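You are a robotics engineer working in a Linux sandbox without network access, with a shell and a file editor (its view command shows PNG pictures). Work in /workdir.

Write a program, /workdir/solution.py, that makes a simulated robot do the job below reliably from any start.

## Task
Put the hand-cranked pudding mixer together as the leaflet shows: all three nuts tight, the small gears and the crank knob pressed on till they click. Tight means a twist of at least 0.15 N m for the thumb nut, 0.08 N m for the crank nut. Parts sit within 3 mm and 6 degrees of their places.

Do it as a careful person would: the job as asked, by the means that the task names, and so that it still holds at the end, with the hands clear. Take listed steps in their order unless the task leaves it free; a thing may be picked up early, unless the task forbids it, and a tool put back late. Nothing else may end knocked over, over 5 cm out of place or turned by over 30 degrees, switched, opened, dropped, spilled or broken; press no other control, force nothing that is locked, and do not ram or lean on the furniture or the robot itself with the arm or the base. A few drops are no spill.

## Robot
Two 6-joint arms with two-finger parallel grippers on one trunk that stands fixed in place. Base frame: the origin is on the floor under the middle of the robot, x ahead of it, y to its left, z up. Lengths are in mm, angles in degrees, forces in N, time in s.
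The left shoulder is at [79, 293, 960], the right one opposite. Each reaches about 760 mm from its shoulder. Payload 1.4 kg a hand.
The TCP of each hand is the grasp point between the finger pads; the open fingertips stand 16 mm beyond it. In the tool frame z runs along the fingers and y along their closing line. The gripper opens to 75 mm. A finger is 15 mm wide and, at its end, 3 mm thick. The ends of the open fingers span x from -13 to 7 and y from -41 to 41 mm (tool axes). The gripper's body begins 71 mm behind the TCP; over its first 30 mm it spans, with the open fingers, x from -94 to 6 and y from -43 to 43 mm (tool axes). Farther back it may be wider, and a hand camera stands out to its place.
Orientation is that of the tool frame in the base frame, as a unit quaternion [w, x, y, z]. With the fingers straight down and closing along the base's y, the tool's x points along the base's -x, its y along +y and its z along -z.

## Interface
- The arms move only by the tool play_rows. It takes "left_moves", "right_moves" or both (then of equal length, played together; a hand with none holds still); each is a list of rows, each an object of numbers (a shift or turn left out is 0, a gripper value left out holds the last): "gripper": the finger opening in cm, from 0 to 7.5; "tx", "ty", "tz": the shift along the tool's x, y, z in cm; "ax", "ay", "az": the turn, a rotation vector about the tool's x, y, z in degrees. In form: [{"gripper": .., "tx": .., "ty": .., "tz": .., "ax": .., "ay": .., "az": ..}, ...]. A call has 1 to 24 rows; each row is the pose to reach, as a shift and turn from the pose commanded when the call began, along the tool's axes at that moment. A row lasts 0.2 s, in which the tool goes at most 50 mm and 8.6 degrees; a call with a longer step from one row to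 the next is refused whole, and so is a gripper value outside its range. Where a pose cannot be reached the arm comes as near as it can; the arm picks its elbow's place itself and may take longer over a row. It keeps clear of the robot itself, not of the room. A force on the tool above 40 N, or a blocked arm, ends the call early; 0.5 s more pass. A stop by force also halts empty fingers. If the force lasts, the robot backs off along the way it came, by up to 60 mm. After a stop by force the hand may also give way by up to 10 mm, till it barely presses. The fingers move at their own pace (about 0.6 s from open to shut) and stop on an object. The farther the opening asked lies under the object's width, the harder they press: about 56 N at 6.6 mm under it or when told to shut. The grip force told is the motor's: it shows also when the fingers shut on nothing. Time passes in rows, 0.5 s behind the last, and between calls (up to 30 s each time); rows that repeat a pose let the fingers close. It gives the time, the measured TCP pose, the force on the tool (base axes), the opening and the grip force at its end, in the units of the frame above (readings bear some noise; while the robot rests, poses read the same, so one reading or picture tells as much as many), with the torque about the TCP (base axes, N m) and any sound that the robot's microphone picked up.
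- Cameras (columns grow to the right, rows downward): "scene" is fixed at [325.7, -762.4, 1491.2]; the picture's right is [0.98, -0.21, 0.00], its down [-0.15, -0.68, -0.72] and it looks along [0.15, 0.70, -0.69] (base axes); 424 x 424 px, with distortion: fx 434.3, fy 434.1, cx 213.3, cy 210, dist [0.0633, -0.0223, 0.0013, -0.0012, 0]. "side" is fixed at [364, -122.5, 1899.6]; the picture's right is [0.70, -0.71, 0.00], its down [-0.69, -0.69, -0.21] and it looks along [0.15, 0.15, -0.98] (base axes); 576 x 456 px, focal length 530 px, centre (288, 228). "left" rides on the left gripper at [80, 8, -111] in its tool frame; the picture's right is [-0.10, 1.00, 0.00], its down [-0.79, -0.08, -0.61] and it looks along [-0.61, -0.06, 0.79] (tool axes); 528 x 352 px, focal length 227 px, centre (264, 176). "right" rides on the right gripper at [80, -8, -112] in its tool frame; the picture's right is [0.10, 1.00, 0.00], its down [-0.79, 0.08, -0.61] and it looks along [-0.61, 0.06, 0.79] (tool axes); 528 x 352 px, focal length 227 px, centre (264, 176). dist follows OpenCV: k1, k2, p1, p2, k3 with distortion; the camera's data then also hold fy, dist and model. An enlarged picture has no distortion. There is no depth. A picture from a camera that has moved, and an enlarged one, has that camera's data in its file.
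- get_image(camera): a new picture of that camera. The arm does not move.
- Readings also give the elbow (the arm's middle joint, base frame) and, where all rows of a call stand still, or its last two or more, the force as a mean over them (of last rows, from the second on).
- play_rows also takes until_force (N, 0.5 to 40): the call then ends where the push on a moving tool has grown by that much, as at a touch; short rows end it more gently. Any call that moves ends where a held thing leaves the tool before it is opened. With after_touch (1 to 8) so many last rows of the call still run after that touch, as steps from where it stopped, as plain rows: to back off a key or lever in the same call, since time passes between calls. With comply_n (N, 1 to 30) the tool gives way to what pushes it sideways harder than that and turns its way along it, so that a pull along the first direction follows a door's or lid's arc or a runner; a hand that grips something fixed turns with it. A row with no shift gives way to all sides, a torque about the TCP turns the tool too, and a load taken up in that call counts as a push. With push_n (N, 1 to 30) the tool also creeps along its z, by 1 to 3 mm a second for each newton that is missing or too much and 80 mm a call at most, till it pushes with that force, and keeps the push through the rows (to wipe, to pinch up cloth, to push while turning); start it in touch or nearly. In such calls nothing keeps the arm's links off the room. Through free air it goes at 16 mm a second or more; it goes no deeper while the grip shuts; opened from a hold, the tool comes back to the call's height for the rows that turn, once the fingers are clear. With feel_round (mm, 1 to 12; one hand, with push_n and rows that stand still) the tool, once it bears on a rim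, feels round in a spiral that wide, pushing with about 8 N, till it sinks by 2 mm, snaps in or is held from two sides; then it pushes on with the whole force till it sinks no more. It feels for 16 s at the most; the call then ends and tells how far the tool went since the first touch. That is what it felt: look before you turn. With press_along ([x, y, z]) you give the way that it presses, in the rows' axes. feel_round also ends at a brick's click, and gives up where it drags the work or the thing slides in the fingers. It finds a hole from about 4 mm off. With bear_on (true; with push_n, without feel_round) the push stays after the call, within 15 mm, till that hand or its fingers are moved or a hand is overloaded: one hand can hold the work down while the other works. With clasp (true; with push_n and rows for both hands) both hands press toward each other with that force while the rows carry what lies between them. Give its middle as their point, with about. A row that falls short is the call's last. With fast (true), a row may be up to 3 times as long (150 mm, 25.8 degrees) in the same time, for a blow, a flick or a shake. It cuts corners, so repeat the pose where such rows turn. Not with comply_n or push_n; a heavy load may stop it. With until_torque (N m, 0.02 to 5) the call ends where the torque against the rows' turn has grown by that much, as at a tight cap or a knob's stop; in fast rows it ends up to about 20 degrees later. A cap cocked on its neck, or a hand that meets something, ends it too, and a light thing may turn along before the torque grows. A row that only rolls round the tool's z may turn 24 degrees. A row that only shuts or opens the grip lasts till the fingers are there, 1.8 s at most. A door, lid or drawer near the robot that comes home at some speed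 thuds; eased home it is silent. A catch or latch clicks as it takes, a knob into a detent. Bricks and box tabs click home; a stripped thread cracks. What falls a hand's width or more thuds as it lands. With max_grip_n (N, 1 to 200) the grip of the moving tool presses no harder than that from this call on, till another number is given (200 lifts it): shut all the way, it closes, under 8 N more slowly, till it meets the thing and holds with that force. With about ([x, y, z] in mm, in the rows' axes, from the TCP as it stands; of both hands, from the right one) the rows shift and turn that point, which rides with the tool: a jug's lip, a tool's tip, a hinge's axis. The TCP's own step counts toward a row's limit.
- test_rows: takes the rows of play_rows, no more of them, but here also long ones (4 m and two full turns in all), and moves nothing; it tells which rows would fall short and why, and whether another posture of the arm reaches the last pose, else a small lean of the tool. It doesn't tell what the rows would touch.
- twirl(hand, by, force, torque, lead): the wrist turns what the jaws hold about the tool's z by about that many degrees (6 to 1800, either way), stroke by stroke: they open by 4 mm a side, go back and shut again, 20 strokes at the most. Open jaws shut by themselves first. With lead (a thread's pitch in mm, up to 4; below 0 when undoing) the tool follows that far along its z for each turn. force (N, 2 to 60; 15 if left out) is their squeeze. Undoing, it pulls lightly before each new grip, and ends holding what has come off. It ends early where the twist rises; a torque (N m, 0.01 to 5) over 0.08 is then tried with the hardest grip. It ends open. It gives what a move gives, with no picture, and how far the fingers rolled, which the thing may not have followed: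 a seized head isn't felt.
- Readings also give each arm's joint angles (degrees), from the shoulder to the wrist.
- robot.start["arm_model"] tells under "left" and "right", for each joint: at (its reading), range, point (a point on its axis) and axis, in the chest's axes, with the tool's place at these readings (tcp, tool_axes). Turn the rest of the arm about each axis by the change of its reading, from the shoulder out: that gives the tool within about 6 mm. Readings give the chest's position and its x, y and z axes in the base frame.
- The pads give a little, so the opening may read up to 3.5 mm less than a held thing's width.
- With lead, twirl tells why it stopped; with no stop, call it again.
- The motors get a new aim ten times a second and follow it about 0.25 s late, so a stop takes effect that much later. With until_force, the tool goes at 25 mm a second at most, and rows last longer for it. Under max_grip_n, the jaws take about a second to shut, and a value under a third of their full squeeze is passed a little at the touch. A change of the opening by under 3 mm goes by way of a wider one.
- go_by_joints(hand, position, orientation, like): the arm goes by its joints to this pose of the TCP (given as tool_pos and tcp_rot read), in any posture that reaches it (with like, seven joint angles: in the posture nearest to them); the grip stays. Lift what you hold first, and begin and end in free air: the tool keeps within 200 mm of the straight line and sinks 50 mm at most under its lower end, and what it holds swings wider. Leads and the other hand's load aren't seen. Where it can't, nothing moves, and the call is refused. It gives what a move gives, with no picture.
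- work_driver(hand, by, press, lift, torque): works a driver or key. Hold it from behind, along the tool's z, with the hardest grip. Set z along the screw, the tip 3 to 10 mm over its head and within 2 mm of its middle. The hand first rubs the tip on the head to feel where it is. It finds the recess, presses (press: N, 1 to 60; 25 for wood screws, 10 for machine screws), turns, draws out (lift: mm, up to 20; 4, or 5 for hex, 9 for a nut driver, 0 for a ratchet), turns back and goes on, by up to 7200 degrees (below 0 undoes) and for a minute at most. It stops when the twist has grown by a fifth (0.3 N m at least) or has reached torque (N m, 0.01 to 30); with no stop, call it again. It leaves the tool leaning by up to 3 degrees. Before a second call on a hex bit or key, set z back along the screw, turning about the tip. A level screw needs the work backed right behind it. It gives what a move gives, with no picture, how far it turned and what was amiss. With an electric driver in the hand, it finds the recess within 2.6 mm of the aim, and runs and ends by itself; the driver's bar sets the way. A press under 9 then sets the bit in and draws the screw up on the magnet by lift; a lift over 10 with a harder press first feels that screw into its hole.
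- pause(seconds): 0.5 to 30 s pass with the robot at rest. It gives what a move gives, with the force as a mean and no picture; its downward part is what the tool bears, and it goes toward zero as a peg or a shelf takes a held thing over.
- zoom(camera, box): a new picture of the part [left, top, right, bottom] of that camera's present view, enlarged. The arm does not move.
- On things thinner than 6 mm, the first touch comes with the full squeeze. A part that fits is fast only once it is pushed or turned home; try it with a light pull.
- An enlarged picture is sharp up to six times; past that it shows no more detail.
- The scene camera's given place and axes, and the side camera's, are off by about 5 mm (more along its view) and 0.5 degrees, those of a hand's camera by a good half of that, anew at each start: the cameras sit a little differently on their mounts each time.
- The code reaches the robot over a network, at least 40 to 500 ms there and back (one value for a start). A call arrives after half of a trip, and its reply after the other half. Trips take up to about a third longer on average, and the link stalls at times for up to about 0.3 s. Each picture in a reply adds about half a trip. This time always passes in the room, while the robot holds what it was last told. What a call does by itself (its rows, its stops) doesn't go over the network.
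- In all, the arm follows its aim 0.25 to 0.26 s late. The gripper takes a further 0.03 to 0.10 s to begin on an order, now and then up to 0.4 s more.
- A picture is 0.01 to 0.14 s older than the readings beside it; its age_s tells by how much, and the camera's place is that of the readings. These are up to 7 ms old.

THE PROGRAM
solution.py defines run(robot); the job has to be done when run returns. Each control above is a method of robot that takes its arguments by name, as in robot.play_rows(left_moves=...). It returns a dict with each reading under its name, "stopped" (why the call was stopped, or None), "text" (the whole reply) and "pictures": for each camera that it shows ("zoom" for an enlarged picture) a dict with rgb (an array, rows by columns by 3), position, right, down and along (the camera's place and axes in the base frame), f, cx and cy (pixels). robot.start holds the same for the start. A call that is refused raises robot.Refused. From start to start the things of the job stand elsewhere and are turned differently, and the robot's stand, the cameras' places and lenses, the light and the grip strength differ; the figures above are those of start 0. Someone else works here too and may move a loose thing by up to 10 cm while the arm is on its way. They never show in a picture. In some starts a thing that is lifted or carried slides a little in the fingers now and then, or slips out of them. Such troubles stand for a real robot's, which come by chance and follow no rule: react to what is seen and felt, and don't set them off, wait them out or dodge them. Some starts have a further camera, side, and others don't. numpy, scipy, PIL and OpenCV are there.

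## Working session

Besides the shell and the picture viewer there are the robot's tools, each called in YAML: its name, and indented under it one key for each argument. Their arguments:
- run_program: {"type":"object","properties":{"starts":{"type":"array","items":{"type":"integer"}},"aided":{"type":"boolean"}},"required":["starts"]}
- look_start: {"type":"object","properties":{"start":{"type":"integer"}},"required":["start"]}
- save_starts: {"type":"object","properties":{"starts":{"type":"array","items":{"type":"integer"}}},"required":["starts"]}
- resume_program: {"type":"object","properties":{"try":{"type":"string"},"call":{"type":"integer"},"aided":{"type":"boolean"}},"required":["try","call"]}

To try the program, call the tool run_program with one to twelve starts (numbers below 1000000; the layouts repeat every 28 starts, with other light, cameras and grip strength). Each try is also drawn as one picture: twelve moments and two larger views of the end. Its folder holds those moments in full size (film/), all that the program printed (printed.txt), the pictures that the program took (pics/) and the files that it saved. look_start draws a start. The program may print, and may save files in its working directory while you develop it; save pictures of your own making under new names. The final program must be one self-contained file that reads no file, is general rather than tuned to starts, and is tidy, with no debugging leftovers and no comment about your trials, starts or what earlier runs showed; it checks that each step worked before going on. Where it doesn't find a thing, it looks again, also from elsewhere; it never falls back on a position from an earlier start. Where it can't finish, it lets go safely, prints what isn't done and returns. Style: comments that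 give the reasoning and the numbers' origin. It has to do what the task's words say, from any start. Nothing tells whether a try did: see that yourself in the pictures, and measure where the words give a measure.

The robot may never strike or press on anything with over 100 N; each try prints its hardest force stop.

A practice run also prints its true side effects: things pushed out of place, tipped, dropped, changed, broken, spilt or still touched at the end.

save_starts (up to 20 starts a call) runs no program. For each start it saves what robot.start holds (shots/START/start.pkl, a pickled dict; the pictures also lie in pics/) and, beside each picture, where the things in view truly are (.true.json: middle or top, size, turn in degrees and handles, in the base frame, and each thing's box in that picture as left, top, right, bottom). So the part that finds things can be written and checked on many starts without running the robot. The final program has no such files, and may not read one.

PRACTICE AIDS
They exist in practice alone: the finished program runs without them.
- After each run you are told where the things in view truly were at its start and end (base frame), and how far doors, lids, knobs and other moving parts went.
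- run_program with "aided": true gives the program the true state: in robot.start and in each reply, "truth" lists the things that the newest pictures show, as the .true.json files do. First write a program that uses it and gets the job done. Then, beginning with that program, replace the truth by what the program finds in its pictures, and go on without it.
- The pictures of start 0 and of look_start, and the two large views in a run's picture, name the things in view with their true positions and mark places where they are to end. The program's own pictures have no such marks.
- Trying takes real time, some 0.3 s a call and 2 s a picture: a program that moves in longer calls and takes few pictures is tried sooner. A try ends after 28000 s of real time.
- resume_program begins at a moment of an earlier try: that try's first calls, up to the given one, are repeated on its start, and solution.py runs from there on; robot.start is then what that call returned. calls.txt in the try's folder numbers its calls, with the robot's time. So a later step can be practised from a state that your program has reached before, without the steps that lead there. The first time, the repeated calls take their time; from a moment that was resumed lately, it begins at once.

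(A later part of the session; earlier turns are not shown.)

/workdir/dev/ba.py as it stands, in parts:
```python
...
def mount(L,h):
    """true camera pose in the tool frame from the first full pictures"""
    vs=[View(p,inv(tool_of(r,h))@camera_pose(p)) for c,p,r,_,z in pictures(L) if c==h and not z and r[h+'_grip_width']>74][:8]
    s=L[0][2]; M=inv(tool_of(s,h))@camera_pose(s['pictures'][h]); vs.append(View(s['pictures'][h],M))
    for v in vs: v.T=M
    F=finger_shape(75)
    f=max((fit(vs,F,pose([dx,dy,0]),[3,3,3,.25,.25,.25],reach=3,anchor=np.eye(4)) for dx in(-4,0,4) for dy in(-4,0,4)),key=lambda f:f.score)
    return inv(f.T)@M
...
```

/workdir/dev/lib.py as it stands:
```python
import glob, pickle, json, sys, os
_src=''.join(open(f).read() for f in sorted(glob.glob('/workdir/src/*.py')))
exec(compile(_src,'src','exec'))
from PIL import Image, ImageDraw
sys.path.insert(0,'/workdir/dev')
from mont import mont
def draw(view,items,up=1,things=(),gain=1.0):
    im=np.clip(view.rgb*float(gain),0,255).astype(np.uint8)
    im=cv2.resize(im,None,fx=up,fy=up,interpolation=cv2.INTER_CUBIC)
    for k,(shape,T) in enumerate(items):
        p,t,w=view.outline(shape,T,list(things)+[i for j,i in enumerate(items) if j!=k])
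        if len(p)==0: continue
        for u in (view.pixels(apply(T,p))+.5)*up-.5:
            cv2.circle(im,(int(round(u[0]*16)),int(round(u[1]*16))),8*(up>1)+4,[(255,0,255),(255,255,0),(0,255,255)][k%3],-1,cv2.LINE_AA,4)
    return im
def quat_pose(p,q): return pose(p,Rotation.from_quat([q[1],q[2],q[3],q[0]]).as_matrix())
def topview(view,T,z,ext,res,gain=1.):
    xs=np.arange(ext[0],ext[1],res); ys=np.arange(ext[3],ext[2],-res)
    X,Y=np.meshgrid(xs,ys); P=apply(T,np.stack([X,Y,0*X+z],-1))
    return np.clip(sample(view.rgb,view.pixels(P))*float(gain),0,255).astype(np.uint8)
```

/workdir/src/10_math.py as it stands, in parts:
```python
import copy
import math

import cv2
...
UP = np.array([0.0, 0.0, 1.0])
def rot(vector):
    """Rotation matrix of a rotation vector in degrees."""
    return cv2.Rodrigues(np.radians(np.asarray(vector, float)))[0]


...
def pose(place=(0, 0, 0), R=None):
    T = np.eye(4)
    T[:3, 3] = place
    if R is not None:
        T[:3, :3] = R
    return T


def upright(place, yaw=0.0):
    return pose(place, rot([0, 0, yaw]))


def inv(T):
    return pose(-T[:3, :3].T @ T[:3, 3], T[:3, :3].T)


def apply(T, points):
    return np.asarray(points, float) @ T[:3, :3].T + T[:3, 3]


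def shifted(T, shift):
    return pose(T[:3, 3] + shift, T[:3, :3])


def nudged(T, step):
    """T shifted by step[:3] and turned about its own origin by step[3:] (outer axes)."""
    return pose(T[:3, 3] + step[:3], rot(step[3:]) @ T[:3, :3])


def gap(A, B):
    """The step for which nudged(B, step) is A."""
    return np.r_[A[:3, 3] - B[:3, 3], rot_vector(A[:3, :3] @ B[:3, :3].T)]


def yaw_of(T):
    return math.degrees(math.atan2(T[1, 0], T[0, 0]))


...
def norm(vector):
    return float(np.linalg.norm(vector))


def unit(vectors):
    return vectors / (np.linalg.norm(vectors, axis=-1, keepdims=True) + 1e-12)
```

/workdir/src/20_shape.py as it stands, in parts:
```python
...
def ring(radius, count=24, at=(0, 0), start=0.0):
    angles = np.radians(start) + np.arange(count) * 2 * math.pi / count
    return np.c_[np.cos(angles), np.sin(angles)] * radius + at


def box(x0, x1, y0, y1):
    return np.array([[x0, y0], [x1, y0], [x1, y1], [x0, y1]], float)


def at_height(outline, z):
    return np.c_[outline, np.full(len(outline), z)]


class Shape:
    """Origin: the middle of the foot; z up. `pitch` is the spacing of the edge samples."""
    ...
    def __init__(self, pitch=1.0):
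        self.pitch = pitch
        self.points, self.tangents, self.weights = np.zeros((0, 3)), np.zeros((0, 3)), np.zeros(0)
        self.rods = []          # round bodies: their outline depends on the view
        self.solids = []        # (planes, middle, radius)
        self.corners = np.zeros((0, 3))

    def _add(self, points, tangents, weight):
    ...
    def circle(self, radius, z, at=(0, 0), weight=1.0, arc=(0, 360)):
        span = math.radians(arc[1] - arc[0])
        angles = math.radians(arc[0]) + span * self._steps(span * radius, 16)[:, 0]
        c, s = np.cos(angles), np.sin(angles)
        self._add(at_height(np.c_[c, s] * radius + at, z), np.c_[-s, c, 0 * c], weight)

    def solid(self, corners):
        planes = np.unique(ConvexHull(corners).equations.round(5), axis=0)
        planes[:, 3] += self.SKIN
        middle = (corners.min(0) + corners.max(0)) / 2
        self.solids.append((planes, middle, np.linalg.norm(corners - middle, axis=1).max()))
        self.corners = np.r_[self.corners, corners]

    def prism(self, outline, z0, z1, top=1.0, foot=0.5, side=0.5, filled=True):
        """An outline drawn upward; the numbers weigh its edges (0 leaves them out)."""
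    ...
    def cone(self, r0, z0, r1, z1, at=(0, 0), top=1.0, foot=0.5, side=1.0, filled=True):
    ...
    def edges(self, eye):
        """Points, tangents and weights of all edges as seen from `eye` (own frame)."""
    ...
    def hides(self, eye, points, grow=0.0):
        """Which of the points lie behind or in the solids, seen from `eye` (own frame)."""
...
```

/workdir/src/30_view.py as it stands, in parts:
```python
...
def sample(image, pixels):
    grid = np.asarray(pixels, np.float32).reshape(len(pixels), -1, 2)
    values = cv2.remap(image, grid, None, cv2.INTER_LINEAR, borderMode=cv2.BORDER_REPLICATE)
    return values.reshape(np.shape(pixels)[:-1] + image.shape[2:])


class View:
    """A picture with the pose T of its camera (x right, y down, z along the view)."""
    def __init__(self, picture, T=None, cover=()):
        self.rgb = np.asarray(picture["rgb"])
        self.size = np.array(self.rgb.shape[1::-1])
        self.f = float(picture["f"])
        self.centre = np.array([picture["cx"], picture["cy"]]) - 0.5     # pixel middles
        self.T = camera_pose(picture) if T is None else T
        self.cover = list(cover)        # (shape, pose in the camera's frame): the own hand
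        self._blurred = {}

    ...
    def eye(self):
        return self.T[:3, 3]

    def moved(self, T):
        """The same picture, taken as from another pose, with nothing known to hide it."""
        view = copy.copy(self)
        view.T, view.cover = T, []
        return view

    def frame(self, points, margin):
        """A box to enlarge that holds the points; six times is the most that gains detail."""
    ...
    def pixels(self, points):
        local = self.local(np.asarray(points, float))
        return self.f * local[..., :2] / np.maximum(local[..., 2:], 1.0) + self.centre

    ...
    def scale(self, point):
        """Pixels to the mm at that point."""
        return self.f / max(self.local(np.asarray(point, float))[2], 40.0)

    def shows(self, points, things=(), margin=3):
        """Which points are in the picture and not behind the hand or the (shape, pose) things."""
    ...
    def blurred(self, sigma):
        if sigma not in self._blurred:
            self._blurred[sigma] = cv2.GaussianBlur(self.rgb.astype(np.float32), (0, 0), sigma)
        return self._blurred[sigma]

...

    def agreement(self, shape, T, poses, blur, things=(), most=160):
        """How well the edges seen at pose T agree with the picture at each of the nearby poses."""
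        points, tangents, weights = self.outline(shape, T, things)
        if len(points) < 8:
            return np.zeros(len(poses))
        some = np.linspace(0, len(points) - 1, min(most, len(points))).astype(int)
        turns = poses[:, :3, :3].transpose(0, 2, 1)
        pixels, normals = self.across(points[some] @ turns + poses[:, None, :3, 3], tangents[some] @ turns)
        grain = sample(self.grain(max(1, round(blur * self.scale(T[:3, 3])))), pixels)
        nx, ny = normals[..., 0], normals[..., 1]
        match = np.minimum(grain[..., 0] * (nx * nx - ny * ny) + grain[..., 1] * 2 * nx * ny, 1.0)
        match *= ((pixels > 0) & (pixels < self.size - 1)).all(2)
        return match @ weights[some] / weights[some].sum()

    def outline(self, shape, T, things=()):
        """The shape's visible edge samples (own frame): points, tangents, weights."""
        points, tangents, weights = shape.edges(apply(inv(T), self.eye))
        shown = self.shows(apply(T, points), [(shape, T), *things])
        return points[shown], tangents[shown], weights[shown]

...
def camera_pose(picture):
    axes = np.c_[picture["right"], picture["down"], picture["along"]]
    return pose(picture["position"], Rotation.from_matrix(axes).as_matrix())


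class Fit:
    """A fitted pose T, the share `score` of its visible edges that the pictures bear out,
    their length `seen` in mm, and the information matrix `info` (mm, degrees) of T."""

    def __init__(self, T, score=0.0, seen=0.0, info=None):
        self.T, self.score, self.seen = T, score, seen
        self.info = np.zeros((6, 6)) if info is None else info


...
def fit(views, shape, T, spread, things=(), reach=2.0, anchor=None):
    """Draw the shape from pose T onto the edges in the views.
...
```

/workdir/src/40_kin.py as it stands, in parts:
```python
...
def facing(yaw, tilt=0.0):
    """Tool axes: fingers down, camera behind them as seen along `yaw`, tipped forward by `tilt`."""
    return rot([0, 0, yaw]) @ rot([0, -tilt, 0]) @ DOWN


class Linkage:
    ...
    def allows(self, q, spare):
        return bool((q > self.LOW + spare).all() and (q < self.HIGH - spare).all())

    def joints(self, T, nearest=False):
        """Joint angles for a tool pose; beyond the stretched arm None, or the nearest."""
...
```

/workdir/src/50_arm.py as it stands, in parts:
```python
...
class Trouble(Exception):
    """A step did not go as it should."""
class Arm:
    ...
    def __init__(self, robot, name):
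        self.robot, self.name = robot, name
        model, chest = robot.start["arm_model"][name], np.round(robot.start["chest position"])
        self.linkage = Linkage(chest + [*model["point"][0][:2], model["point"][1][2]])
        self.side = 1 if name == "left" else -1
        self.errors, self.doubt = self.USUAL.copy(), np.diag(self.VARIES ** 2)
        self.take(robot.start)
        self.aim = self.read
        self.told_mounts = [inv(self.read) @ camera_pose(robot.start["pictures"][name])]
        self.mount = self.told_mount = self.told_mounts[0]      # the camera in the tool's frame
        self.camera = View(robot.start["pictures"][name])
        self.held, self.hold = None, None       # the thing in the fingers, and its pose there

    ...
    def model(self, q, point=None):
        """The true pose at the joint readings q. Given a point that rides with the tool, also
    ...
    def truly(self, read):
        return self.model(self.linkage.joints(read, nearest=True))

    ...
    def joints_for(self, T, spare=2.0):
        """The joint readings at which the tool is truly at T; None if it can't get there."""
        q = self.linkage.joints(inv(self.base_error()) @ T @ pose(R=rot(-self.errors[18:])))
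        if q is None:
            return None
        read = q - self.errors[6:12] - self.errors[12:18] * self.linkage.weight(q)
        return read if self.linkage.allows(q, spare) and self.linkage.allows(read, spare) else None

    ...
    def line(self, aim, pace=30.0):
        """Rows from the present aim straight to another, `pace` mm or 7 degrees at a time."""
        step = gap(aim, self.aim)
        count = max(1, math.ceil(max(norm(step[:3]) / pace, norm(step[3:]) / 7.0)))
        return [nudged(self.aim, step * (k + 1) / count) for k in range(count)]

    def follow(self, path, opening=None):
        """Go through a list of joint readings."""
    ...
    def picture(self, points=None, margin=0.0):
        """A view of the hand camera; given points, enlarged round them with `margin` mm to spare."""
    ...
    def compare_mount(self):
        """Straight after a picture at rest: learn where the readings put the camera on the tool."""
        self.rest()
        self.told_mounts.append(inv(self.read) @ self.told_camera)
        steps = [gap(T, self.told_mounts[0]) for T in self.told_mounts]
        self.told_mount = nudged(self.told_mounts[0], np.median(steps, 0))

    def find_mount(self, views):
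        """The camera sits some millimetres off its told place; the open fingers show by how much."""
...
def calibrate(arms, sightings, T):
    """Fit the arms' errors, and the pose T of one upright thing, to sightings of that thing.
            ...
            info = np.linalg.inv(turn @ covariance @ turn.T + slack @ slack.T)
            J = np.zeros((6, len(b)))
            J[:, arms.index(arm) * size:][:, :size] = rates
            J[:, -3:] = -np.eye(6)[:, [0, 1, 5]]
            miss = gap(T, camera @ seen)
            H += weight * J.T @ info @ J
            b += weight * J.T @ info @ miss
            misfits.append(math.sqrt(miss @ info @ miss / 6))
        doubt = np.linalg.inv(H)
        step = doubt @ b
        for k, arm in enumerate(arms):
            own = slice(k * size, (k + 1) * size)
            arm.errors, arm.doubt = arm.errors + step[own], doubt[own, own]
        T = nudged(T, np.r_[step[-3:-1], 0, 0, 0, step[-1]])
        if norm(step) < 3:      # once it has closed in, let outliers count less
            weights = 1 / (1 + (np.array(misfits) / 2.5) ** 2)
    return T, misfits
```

View /tmp/a.png

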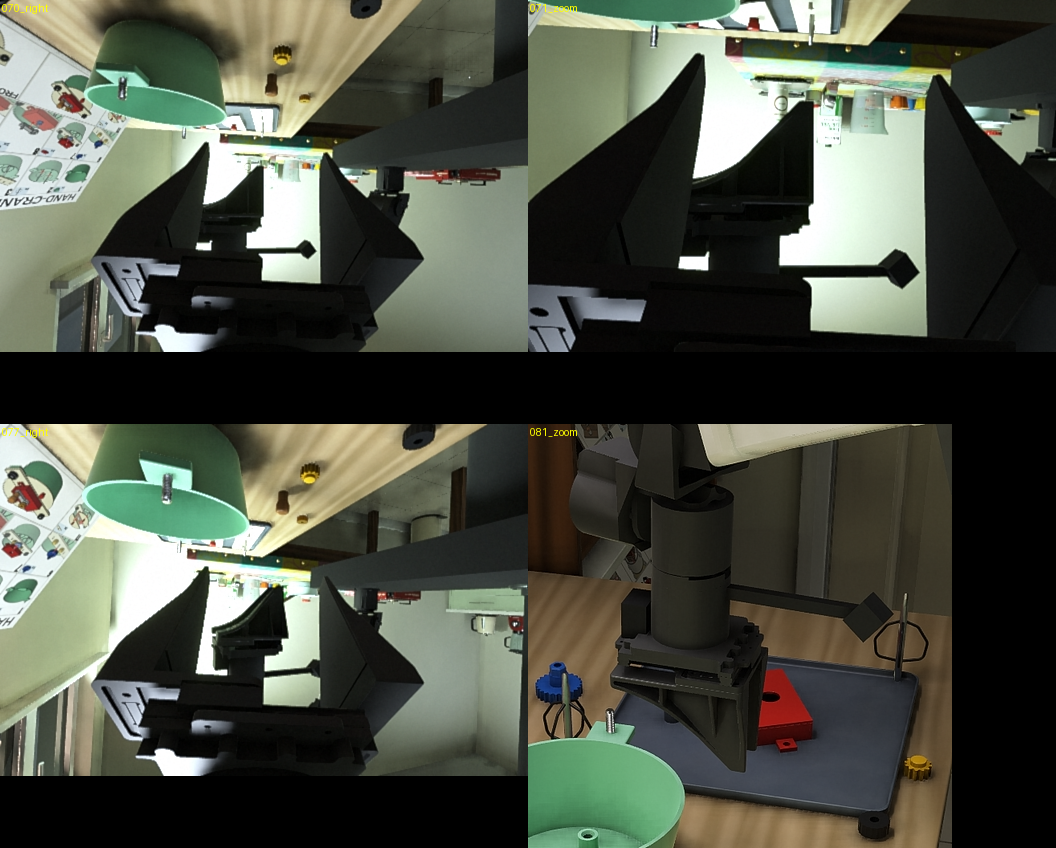

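```bash
cd /workdir; python3 - <<'E'
p='/workdir/src/50_arm.py'; s=open(p).read()
s=s.replace("self.errors, self.doubt = self.USUAL.copy(), np.diag(self.VARIES ** 2)","self.errors = self.USUAL.copy()")
s=s.replace('''        doubt = np.linalg.inv(H)
        step = doubt @ b
        for k, arm in enumerate(arms):
            own = slice(k * size, (k + 1) * size)
            arm.errors, arm.doubt = arm.errors + step[own], doubt[own, own]
''','''        step = np.linalg.solve(H, b)
        for k, arm in enumerate(arms):
            arm.errors = arm.errors + step[k * size:][:size]
''')
open(p,'w').write(s)
p='/workdir/src/25_hand.py'; s=open(p).read()
s=s.rstrip()+'''


def lattice(low, high, pitch):
    """Points on the faces of a box."""
    axes = [np.linspace(a, b, max(2, math.ceil((b - a) / pitch) + 1)) for a, b in zip(low, high)]
    points = np.stack(np.meshgrid(*axes), -1).reshape(-1, 3)
    return points[((points == low) | (points == high)).any(1)]


@functools.lru_cache(None)
def hand_points(opening, side):
    """Points all over a hand (tool frame), to be kept clear of things."""
    parts = []
    for z in np.r_[16:-30:-3.5, -30:-75:-8]:
        far = np.interp(-z, [-16, -2, 18, 34, 55, 70], [-3, -18, -34, -48, -75, -92])
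        thick = np.interp(-z, [-16, 13, 47, 70], [2.8, 8, 22, 24])
        for x in np.linspace(far, 6.3, math.ceil((6.3 - far) / (4 if z > -30 else 9)) + 1):
            parts += [[[x, way * (opening / 2 + out), z] for out in (0, thick / 2, thick) for way in (-1, 1)]]
    parts += [lattice([-94, -48, -101], [6, 48, -71], 10), lattice([-100, -32, -200], [-12, 32, -101], 14),
              lattice([-12, -5, -128], [80, 5, -117], 8) + [0, 4 * side, 0],      # the camera's stalk
              lattice([-12, -12, -24], [12, 12, 0], 6) @ rot([0, -37.6, 0]).T + [80, 8 * side, -112]]
    return np.concatenate(parts)


'''
open(p,'w').write(s)
p='/workdir/src/10_math.py'; s=open(p).read()
s=s.replace("import math\n","import functools\nimport math\n"); open(p,'w').write(s)
p='/workdir/src/30_view.py'; s=open(p).read()
a=s.index("    def agreement("); b=s.index("    def outline(")
s=s[:a]+'''    def agreement(self, edges, poses, blur, most=160):
        """For each pose: how well the picture's grain follows the edges (own frame), within `blur` mm."""
        if len(edges[0]) < 8 or not len(poses):
            return np.zeros(len(poses))
        some = np.linspace(0, len(edges[0]) - 1, min(most, len(edges[0]))).astype(int)
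        points, tangents, weights = (part[some].astype(np.float32) for part in edges)
        local = (inv(self.T) @ poses).astype(np.float32)
        x, y, z = (local[:, k, :3] @ points.T + local[:, k, 3:] for k in range(3))
        dx, dy, dz = (local[:, k, :3] @ tangents.T for k in range(3))
        z = np.maximum(z, 20)
        x, y = x / z, y / z
        dx, dy = dx - x * dz, dy - y * dz
        u, v = (np.float32(self.f) * part + np.float32(mid) for part, mid in zip((x, y), self.centre))
        image = self.grain(max(1, round(blur * self.f / float(np.median(z[:, 0])))))
        grain = np.concatenate([cv2.remap(image, u[k:k + 30000], v[k:k + 30000], cv2.INTER_LINEAR)
                                for k in range(0, len(u), 30000)])      # remap's limit is 32767 rows
        match = (grain[..., 0] * (dy * dy - dx * dx) - grain[..., 1] * 2 * dx * dy) / (dx * dx + dy * dy + 1e-9)
        return np.minimum(match, 1) @ weights / weights.sum()

'''+s[b:]
s=s.replace('''        self.T = camera_pose(picture) if T is None else T
''','''        if picture.get("dist") is not None:
            lens = np.array([[self.f, 0, self.centre[0]], [0, self.f, self.centre[1]], [0, 0, 1]])
            self.rgb = cv2.undistort(self.rgb, lens, np.array(picture["dist"], float))
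        self.T = camera_pose(picture) if T is None else T
''')
s=s.rstrip()+'''


def poses_at(xs, ys, zs, yaws):
    """Upright poses on a grid."""
    x, y, z, yaw = (part.ravel() for part in np.meshgrid(xs, ys, zs, np.radians(yaws)))
    poses = np.tile(np.eye(4), (len(x), 1, 1))
    poses[:, :3, 3] = np.c_[x, y, z]
    poses[:, 0, 0], poses[:, 1, 0] = np.cos(yaw), np.sin(yaw)
    poses[:, 1, 1], poses[:, 0, 1] = np.cos(yaw), -np.sin(yaw)
    return poses


def peaks(poses, scores, count, apart):
    """The best poses that lie at least `apart` mm from each other, with their scores."""
    found, scores = [], scores.copy()
    while len(found) < count and len(scores) and scores.max() > 0:
        best = scores.argmax()
        found.append((poses[best], scores[best]))
        scores[np.linalg.norm(poses[:, :3, 3] - poses[best, :3, 3], axis=1) < apart] = 0
    return found


'''
open(p,'w').write(s)
E
cat > src/27_parts.py <<'E'
# ======================================================================================
# The parts, measured in close pictures (mm). Each stands on z = 0; x is its long axis.
# ======================================================================================

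TABLE = 720.0       # height of the table's top; the calibration ties each arm to it
STUD, SOCKET = 111.0, 36.0      # distances of the studs and the beaters from the bowl's middle


def bowl_shape():
    shape = Shape(2.5)
    shape.cone(77.9, 6.4, 95.5, 90, filled=False)
    shape.circle(91.8, 90)
    shape.circle(74.3, 7.2)
    rings = [at_height(ring(radius, 32), z) for radius, z in ((77.9, 6.4), (95.5, 90), (75.8, 7.2), (92.8, 90))]
    for k in range(32):
        shape.solid(np.concatenate([points[[k - 1, k]] for points in rings]))
    shape.prism(ring(76, 32), 0, 7.2, top=0, foot=0, side=0)
    shape.pitch = 1.2
    for way in (-1, 1):
        socket, stud = (way * SOCKET, 0), (way * STUD, 0)
        shape.cone(8.9, 7.2, 8.9, 27.1, socket, foot=0.3)
        shape.circle(5.6, 27.1, socket)
        shape.prism(box(way * 93.6, way * 125.7, -18.8, 18.8), 82.1, 89.3, top=0, foot=0, side=0)
        for z in (82.1, 89.3):
            shape.line([way * 125.7, -17, z], [way * 125.7, 17, z], 0.5)
            for y in (-18.8, 18.8):
                shape.line([way * 95.6, y, z], [way * 123.7, y, z], 0.5)
        shape.cone(3.8, 89.3, 3.8, 111, stud, top=0, foot=0)
        shape.circle(2.9, 112, stud, 0.5)
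    return shape


E
cat > src/60_room.py <<'E'
# ======================================================================================
# Keeping clear: a height map of the table, and ways and viewpoints over it
# ======================================================================================

class Relief:
    """Heights of the things on the table, over a `level` that holds wherever nothing is known."""

    CELL, CORNER, CELLS = 2.0, np.array([0, -1000]), np.array([500, 1000])

    def __init__(self, things=(), level=TABLE):
        self.heights = {0: np.full(self.CELLS, level, np.float32)}
        solids = [apply(thing.T, corners) for thing in things for corners in thing.shape.hulls]
        for corners in sorted(solids, key=lambda corners: corners[:, 2].max()):
            outline = cv2.convexHull(self.cells(corners)[:, ::-1].astype(np.int32))
            cv2.fillConvexPoly(self.heights[0], outline, max(level, float(corners[:, 2].max())))

    def cells(self, points):
        return np.clip(np.round((points[..., :2] - self.CORNER) / self.CELL), 0, self.CELLS - 1).astype(int)

    def under(self, points, beside=0):
        """The greatest height within `beside` mm of each point."""
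        if beside not in self.heights:
            width = 2 * round(beside / self.CELL) + 1
            disc = cv2.getStructuringElement(cv2.MORPH_ELLIPSE, (width, width))
            self.heights[beside] = cv2.dilate(self.heights[0], disc)
        cells = self.cells(points)
        return self.heights[beside][cells[..., 0], cells[..., 1]]

    def room(self, points, beside):
        """The least height of the points over what lies within `beside` mm of them."""
        return float((points[..., 2] - self.under(points, beside)).min())


def body_of(arm, opening=None):
    """Points on the hand and what it holds, in the tool's frame."""
    points = hand_points(round(arm.opening if opening is None else opening), arm.side)
    return np.r_[points, apply(arm.hold, arm.held.shape.corners)] if arm.held else points


def straight(arm, A, B):
    """Joint readings along the straight line from pose A to pose B; None if it leaves the reach."""
    step = gap(B, A)
    count = math.ceil(max(norm(step[:3]) / 10, norm(step[3:]) / 2, 1))
    path = [arm.joints_for(nudged(A, step * k / count), spare=0.0) for k in range(count + 1)]
    return None if any(q is None for q in path) else path


def swing(a, b):
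    """Joint readings from a to b, all joints moving evenly."""
    return list(np.linspace(a, b, math.ceil(np.abs(b - a).max() / 1.2) + 2))


def raised(arm, T, height):
    """Pose T lifted to that height, and drawn in toward the arm's base as far as its reach asks."""
    inward = unit((arm.linkage.base - T[:3, 3]) * [1, 1, 0])
    lift = max(height - T[2, 3], 0.0)
    for share in (0, 0.15, 0.3, 0.6, 1.0):
        high = shifted(T, lift * (UP + share * inward))
        if arm.joints_for(high, spare=0.5) is not None:
            return high
    return T


def way_to(arm, T, relief, margin, opening=None):
    """Joint readings that lead to pose T: up, across and down, as low as the margin allows.

    Leaving and arriving, the hand may be nearer than the margin, but no nearer than it ends up."""
    start, body = arm.T, body_of(arm, max(arm.opening, opening or 0))

    def room(path, beside):
        return min(relief.room(apply(arm.model(q), body), beside) for q in path[::3] + path[-1:])

    for height in [-1000] + [max(start[2, 3], T[2, 3]) + more for more in (0, 30, 70, 120, 180, 250)]:
        up, down = straight(arm, start, raised(arm, start, height)), straight(arm, raised(arm, T, height), T)
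        if up is None:      # at the very edge of the reach
            up = [arm.linkage.joints(arm.read, nearest=True)]
        if down is None:
            continue
        across = swing(up[-1], down[0])
        if (room(across, 14) > margin and room(up, 2) > min(room(up[:1], 2) - 1, 4)
                and room(down, 2) > min(room(down[-1:], 2) - 1, 4)):
            return up + across + down
    raise Trouble(f"the {arm.name} arm has no clear way to {T[:3, 3].round()}")


def viewpoints(arm, point, distances, relief, margin, furthest):
    """Clear poses, as (pose, joints, turn, tilt), whose camera sees the point past the fingertips.

    No part of the hand goes beyond x = `furthest`, behind which the leaflet stands."""
    out = point - arm.linkage.base
    body, found = body_of(arm), []
    for distance in distances:
        # The fingers hide the lower half of the picture; this ray is the middle of the upper half.
        seen = arm.mount[:3, 3] + distance * np.array([-0.34, 0, 0.94])
        for turn in (0, -25, 25, -50, 50, -75, 75, -100, 100):
            for tilt in (0, -15, 15, 30, 45):
                R = facing(math.degrees(math.atan2(out[1], out[0])) + turn, tilt)
                T = pose(point - R @ seen, R)
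                q = arm.joints_for(T, spare=6.0)
                # Nearer than 220 mm to the trunk, or far across it, the robot would be in its own way.
                if q is not None and T[0, 3] > 220 and -75 < q[0] * arm.side < 80:
                    points = apply(T, body)
                    if relief.room(points, 14) > margin and points[:, 0].max() < furthest:
                        found.append((T, q, turn, tilt))
    return found


E
python3 - <<'E'
p='/workdir/src/20_shape.py'; s=open(p).read()
s=s.replace("        self.corners = np.zeros((0, 3))\n","        self.hulls = []         # the corners of each solid\n        self.corners = np.zeros((0, 3))\n")
s=s.replace("        self.corners = np.r_[self.corners, corners]\n","        self.hulls.append(corners)\n        self.corners = np.r_[self.corners, corners]\n")
open(p,'w').write(s)
E
cat > /tmp/m.py <<'E'
exec(open('/workdir/dev/lib.py').read())
import time
B=bowl_shape()
for s in range(20):
    st=pickle.load(open(f'shots/{s}/start.pkl','rb')); v=View(st['pictures']['scene']); t0=time.time()
    tr=[t for f in glob.glob(f'shots/{s}/pics/*.true.json') for t in json.load(open(f))['things'] if t['name']=='mixer bowl'][0]
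    P=poses_at(np.arange(300,800,6),np.arange(-500,500,6),[TABLE],[0])
    mid=upright([550,0,TABLE]); e=v.moved(v.T); p,t,w=B.edges(v.eye-mid[:3,3]); k=~B.hides(v.eye-mid[:3,3],p)&(np.hypot(p[:,0],p[:,1])<96)&(np.hypot(p[:,0],p[:,1])>70)
    sc=v.agreement((p[k],t[k],w[k]),P,4,80)
    pk=peaks(P,sc,2,60)
    print(s,[((T[:2,3]-tr['centre'][:2]).tolist(),round(float(x),2)) for T,x in pk],round(time.time()-t0,2))
E
python3 /tmp/m.py
```

```text
0 [([2.0, 6.0], 0.76), ([-34.0, -84.0], 0.52)] 0.08
1 [([-7.0, -6.0], 0.68), ([-31.0, -66.0], 0.43)] 0.06
2 [([-9.0, 13.0], 0.7), ([-57.0, 115.0], 0.35)] 0.05
3 [([-8.0, 2.0], 0.68), ([-62.0, 104.0], 0.45)] 0.06
4 [([-17.0, 8.0], 0.54), ([-5.0, 218.0], 0.38)] 0.06
5 [([0.0, -6.0], 0.69), ([0.0, -108.0], 0.44)] 0.05
6 [([12.0, -19.0], 0.73), ([-6.0, -151.0], 0.56)] 0.05
7 [([1.0, 6.0], 0.75), ([-101.0, 438.0], 0.48)] 0.05
8 [([-8.0, 8.0], 0.71), ([-56.0, 56.0], 0.43)] 0.06
9 [([-2.0, 4.0], 0.77), ([-68.0, 286.0], 0.41)] 0.05
10 [([4.0, -2.0], 0.7), ([-20.0, -80.0], 0.5)] 0.05
11 [([-2.0, -7.0], 0.72), ([-32.0, 221.0], 0.47)] 0.05
12 [([7.0, 8.0], 0.46), ([-35.0, 344.0], 0.46)] 0.05
13 [([-76.0, 243.0], 0.47), ([-160.0, 243.0], 0.41)] 0.05
14 [([-9.0, -3.0], 0.75), ([-51.0, 339.0], 0.43)] 0.05
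15 [([-55.0, -97.0], 0.54), ([-97.0, 371.0], 0.44)] 0.05
16 [([4.0, 5.0], 0.66), ([-170.0, 371.0], 0.42)] 0.05
17 [([-8.0, -4.0], 0.43), ([-92.0, -100.0], 0.42)] 0.05
18 [([-10.0, -4.0], 0.62), ([-58.0, -58.0], 0.43)] 0.05
19 [([11.0, 1.0], 0.74), ([-115.0, 127.0], 0.42)] 0.05
```

```bash
cd /workdir; cat > src/70_sight.py <<'E'
# ======================================================================================
# Finding the things
# ======================================================================================

class Thing:
    def __init__(self, name, shape, T):
        self.name, self.shape, self.T = name, shape, T


class Lookout:
    """Knows where the things are, by looking at them."""

    def __init__(self, robot):
        self.robot = robot
        self.arms = [Arm(robot, "left"), Arm(robot, "right")]
        self.things, self.bowl = [], None
        self.surveyed = False
        self.furthest = 700.0

    def relief(self, but=()):
        # Until the table has been surveyed, something as tall as the bowl may stand anywhere.
        things = [thing for thing in self.things if thing not in but]
        return Relief(things, TABLE if self.surveyed else TABLE + 125)

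    def go(self, arm, T, opening=None):
        for other in self.arms:
            if other is not arm:
                self.park(other)
        arm.follow(way_to(arm, T, self.relief([arm.held]), 15, opening), opening)

    def park(self, arm):
        """Out to the side and high up, clear of the other arm and of the cameras' view."""
        T = pose(arm.linkage.base + [150, 190 * arm.side, 30], facing(50 * arm.side))
        if norm(arm.T[:3, 3] - T[:3, 3]) > 60:
            arm.follow(way_to(arm, T, self.relief([arm.held]), 15))

    def bowl_guesses(self, views):
        """Likely places of the bowl: green patches with its round outline."""
        poses = poses_at(np.arange(250, 850, 6), np.arange(-600, 600, 6), [TABLE], [0])
        scores = np.zeros(len(poses))
        for view in views:
            points, tangents, weights = view.outline(self.bowl.shape, upright([550, 0, TABLE]))
            wall = np.abs(np.hypot(points[:, 0], points[:, 1]) - 84) < 12
            red, green, blue = view.blurred(1.5).transpose(2, 0, 1) + 10
            mint = ((green > 1.08 * red) & (green > blue)).astype(np.float32)
            mint = cv2.GaussianBlur(mint, (0, 0), 40 * view.scale([550, 0, TABLE]))
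            share = sample(mint, view.pixels(poses[:, :3, 3] + 55 * UP))
            outline = view.agreement((points[wall], tangents[wall], weights[wall]), poses, 4, 80)
            scores = np.maximum(scores, (outline + 0.5 * share) * view.shows(poses[:, :3, 3] + 55 * UP))
        return [T for T, _ in peaks(poses, scores, 3, 80)]

    def sight_bowl(self, view, yaw_known):
        """Fit the bowl in a view whose direction may be 9 degrees off."""
        shape, fits = self.bowl.shape, []
        yaws = [0] if yaw_known else range(0, 180, 10)
        swings = np.array([view.T @ pose(R=rot([x, y, 0])) @ inv(view.T)
                           for x in np.arange(-9, 9.1, 0.6) for y in np.arange(-9, 9.1, 0.6)])
        for yaw in yaws:
            T = self.bowl.T @ upright([0, 0, 0], yaw)
            scores = view.agreement(view.outline(shape, T), swings @ T, 2.5)
            fits += [(score, T) for T, score in peaks(swings @ T, scores, 2, 4)]
        fits = [fit([view], shape, T, [20, 20, 20, 4, 4, 6], reach=reach)
                for _, T in sorted(fits, key=lambda pair: -pair[0])[:4] for reach in (4, 9)]
        best = max(fits, key=lambda found: found.score)
        # The rim's two edges are 3.7 mm apart, and a fit can take one for the other.
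        tries = [fit([view], shape, shifted(best.T, 3 * way * axis), [20, 20, 20, 4, 4, 6], reach=2)
                 for axis in view.T[:3, :3].T for way in (-1, 1)]
        return max(tries + [best], key=lambda found: found.score)

    def learn_arms(self):
        """Find the bowl, and learn the arms' errors by seeing it from postures that differ a lot."""
        for arm in self.arms:
            self.park(arm)
        fixed = [View(self.robot.get_image(camera=name)["pictures"][name])
                 for name in ("scene", "side") if name in self.robot.start["pictures"]]
        self.bowl = Thing("bowl", bowl_shape(), upright([550, 0, TABLE]))
        guesses, sightings = self.bowl_guesses(fixed), []
        self.bowl.T = guesses.pop(0)
        for arm in sorted(self.arms, key=lambda arm: norm(arm.linkage.base - self.bowl.T[:3, 3])):
            used, pictures, seen = [], [], 0
            while seen < 6:
                if len(used) > 14:
                    raise Trouble(f"the {arm.name} hand's camera does not find the bowl")
                middle = self.bowl.T[:3, 3] + 50 * UP
                options = viewpoints(arm, middle, (300, 380), self.relief(), 15, middle[0] + 100)
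                if used:
                    T, q, _, _ = max(options, key=lambda o: min(norm((o[1] - q) * [2, 1, 1, 1, 1, 0.5]) for q in used))
                else:
                    T, q, _, _ = min(options, key=lambda o: abs(o[2]) + abs(o[3] - 15))
                used.append(q)
                self.go(arm, T, 75)
                view = arm.picture()
                pictures.append(view)
                found = self.sight_bowl(view, bool(sightings))
                if found.score > 0.45:
                    close = arm.picture(apply(found.T, self.bowl.shape.corners), 6)
                    arm.compare_mount()
                    found = fit([close], self.bowl.shape, close.T @ inv(view.T) @ found.T, [10, 10, 10, 3, 3, 3])
                    view = close
                debug("cal", arm.name, q.round(), round(found.score, 2), found.T[:3, 3].round(1))
                if found.score < 0.55:
                    if not sightings and guesses:
                        self.bowl.T, used = guesses.pop(0), []
                    continue
                if not sightings:
                    self.bowl.T = upright([*found.T[:2, 3], TABLE], yaw_of(found.T))
                turn = np.kron(np.eye(2), view.T[:3, :3])
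                # Neighbouring edge samples err alike, so a fit is less sure than its sum says.
                covariance = 9 * np.linalg.inv(turn.T @ found.info @ turn + 0.01 * np.eye(6))
                q = arm.linkage.joints(view.told @ inv(arm.told_mount), nearest=True)
                sightings.append((arm, q, inv(view.T) @ found.T, covariance))
                seen += 1
                if seen in (1, 6):
                    score = arm.find_mount(pictures)
                    debug("mount", round(score, 2), gap(arm.mount, arm.told_mount).round(2))
                self.bowl.T, misfits = calibrate(self.arms, sightings, self.bowl.T)
            debug(arm.errors.round(2), np.round(misfits, 1), self.bowl.T[:3, 3].round(1))
        self.things.append(self.bowl)
        self.furthest = self.bowl.T[0, 3] + 100


E
python3 - <<'E'
p='/workdir/src/30_view.py'; s=open(p).read()
s=s.replace("        self.T = camera_pose(picture) if T is None else T\n","        self.told = camera_pose(picture)\n        self.T = self.told if T is None else T\n")
open(p,'w').write(s)
E
cat > dev/tap.py <<'E'
import pickle, time
np.set_printoptions(suppress=True, linewidth=200, precision=2)
def debug(*a):
    print(*a)
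class Tap:
    """records calls"""
    def __init__(s, robot):
        s._r = robot; s.start = robot.start; s.Refused = robot.Refused; s.log = [('start', {}, robot.start)]; s.truth = robot.start.get('truth'); s.notes = []
    def __getattr__(s, name):
        f = getattr(s._r, name)
        def g(**kw):
            try: r = f(**kw)
            except s.Refused as e:
                s.log.append((name, kw, e)); raise
            s.log.append((name, kw, r))
            if r.get('truth'): s.truth = r['truth']
            return r
        return g
    def save(s, **extra):
        pickle.dump(dict(log=[(n, k, r if isinstance(r, dict) else str(r)) for n, k, r in s.log], notes=s.notes, **extra), open('log.pkl', 'wb'))
E
cat > dev/collect.py <<'E'
def pack(v): return dict(rgb=v.rgb,f=v.f,cx=v.centre[0]+.5,cy=v.centre[1]+.5,position=v.T[:3,3],right=v.T[:3,0],down=v.T[:3,1],along=v.T[:3,2])
def run(robot):
    robot=Tap(robot); out=dict(survey=[],orbit=[],truth={})
    def note():
        for t in robot.truth: out['truth'][t['name'],tuple(t['centre'][:2])]=t
    try:
        L=Lookout(robot); note(); t0=time.time(); L.learn_arms(); debug(time.time()-t0); note()
        out['bowl']=L.bowl.T; out['mount']={a.name:a.mount for a in L.arms}
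        for arm in L.arms:
            for y in (0,230,460,690):
                for x in (330,500,670):
                    p=np.array([x,(y-115+230*(arm.side<0)*0+115)*arm.side,TABLE])
                    o=viewpoints(arm,p,(300,360,430),L.relief(),15,L.furthest)
                    if not o: debug('no view',p); continue
                    T=min(o,key=lambda o:abs(o[2])*.3+abs(o[3])+.3*norm(apply(o[0],arm.mount[:3,3])-p))[0]
                    L.go(arm,T); v=arm.picture(); note(); out['survey'].append((arm.name,pack(v)))
                    for box in([0,0,264,176],[264,0,528,176]):
                        pic=robot.zoom(camera=arm.name,box=box)['pictures']['zoom']
                        out['survey'].append((arm.name,pack(View(pic,arm.truly(camera_pose(pic)@inv(arm.told_mount))@arm.mount))))
        done=set()
        for t in sorted(out['truth'].values(),key=lambda t:(t['centre'][1]>0,t['centre'][0])):
            if t['name'] in done or 'leaflet' in t['name'] or 'bowl' in t['name']: continue
            done.add(t['name']); p=np.array(t['centre']); arm=L.arms[0 if p[1]>0 else 1]
            big='tray' in t['name']
            o=viewpoints(arm,p,(230,280,340,400) if not big else (380,450),L.relief(),15,L.furthest); used=[]
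            pts=apply(upright(p,t['yaw']),lattice(-np.array(t['size'])/2,np.array(t['size'])/2,999))
            for k in range(3 if big else 6):
                if not o: break
                D=[apply(x[0],arm.mount[:3,3])-p for x in o]
                if not used: i=int(np.argmax([unit(d)[2]-norm(d)/2000 for d in D]))
                else: i=int(np.argmax([min(norm(unit(d)-u) for u in used)-norm(d)/1500 for d in D]))
                used.append(unit(D[i])); L.go(arm,o[i][0]); v=arm.picture(pts,4); out['orbit'].append((arm.name,pack(v),t))
    finally:
        pickle.dump(out,open('out.pkl','wb'))
E
cat src/*.py dev/tap.py dev/collect.py > solution.py; python3 -c "import solution"
```

```text
(no output)
```

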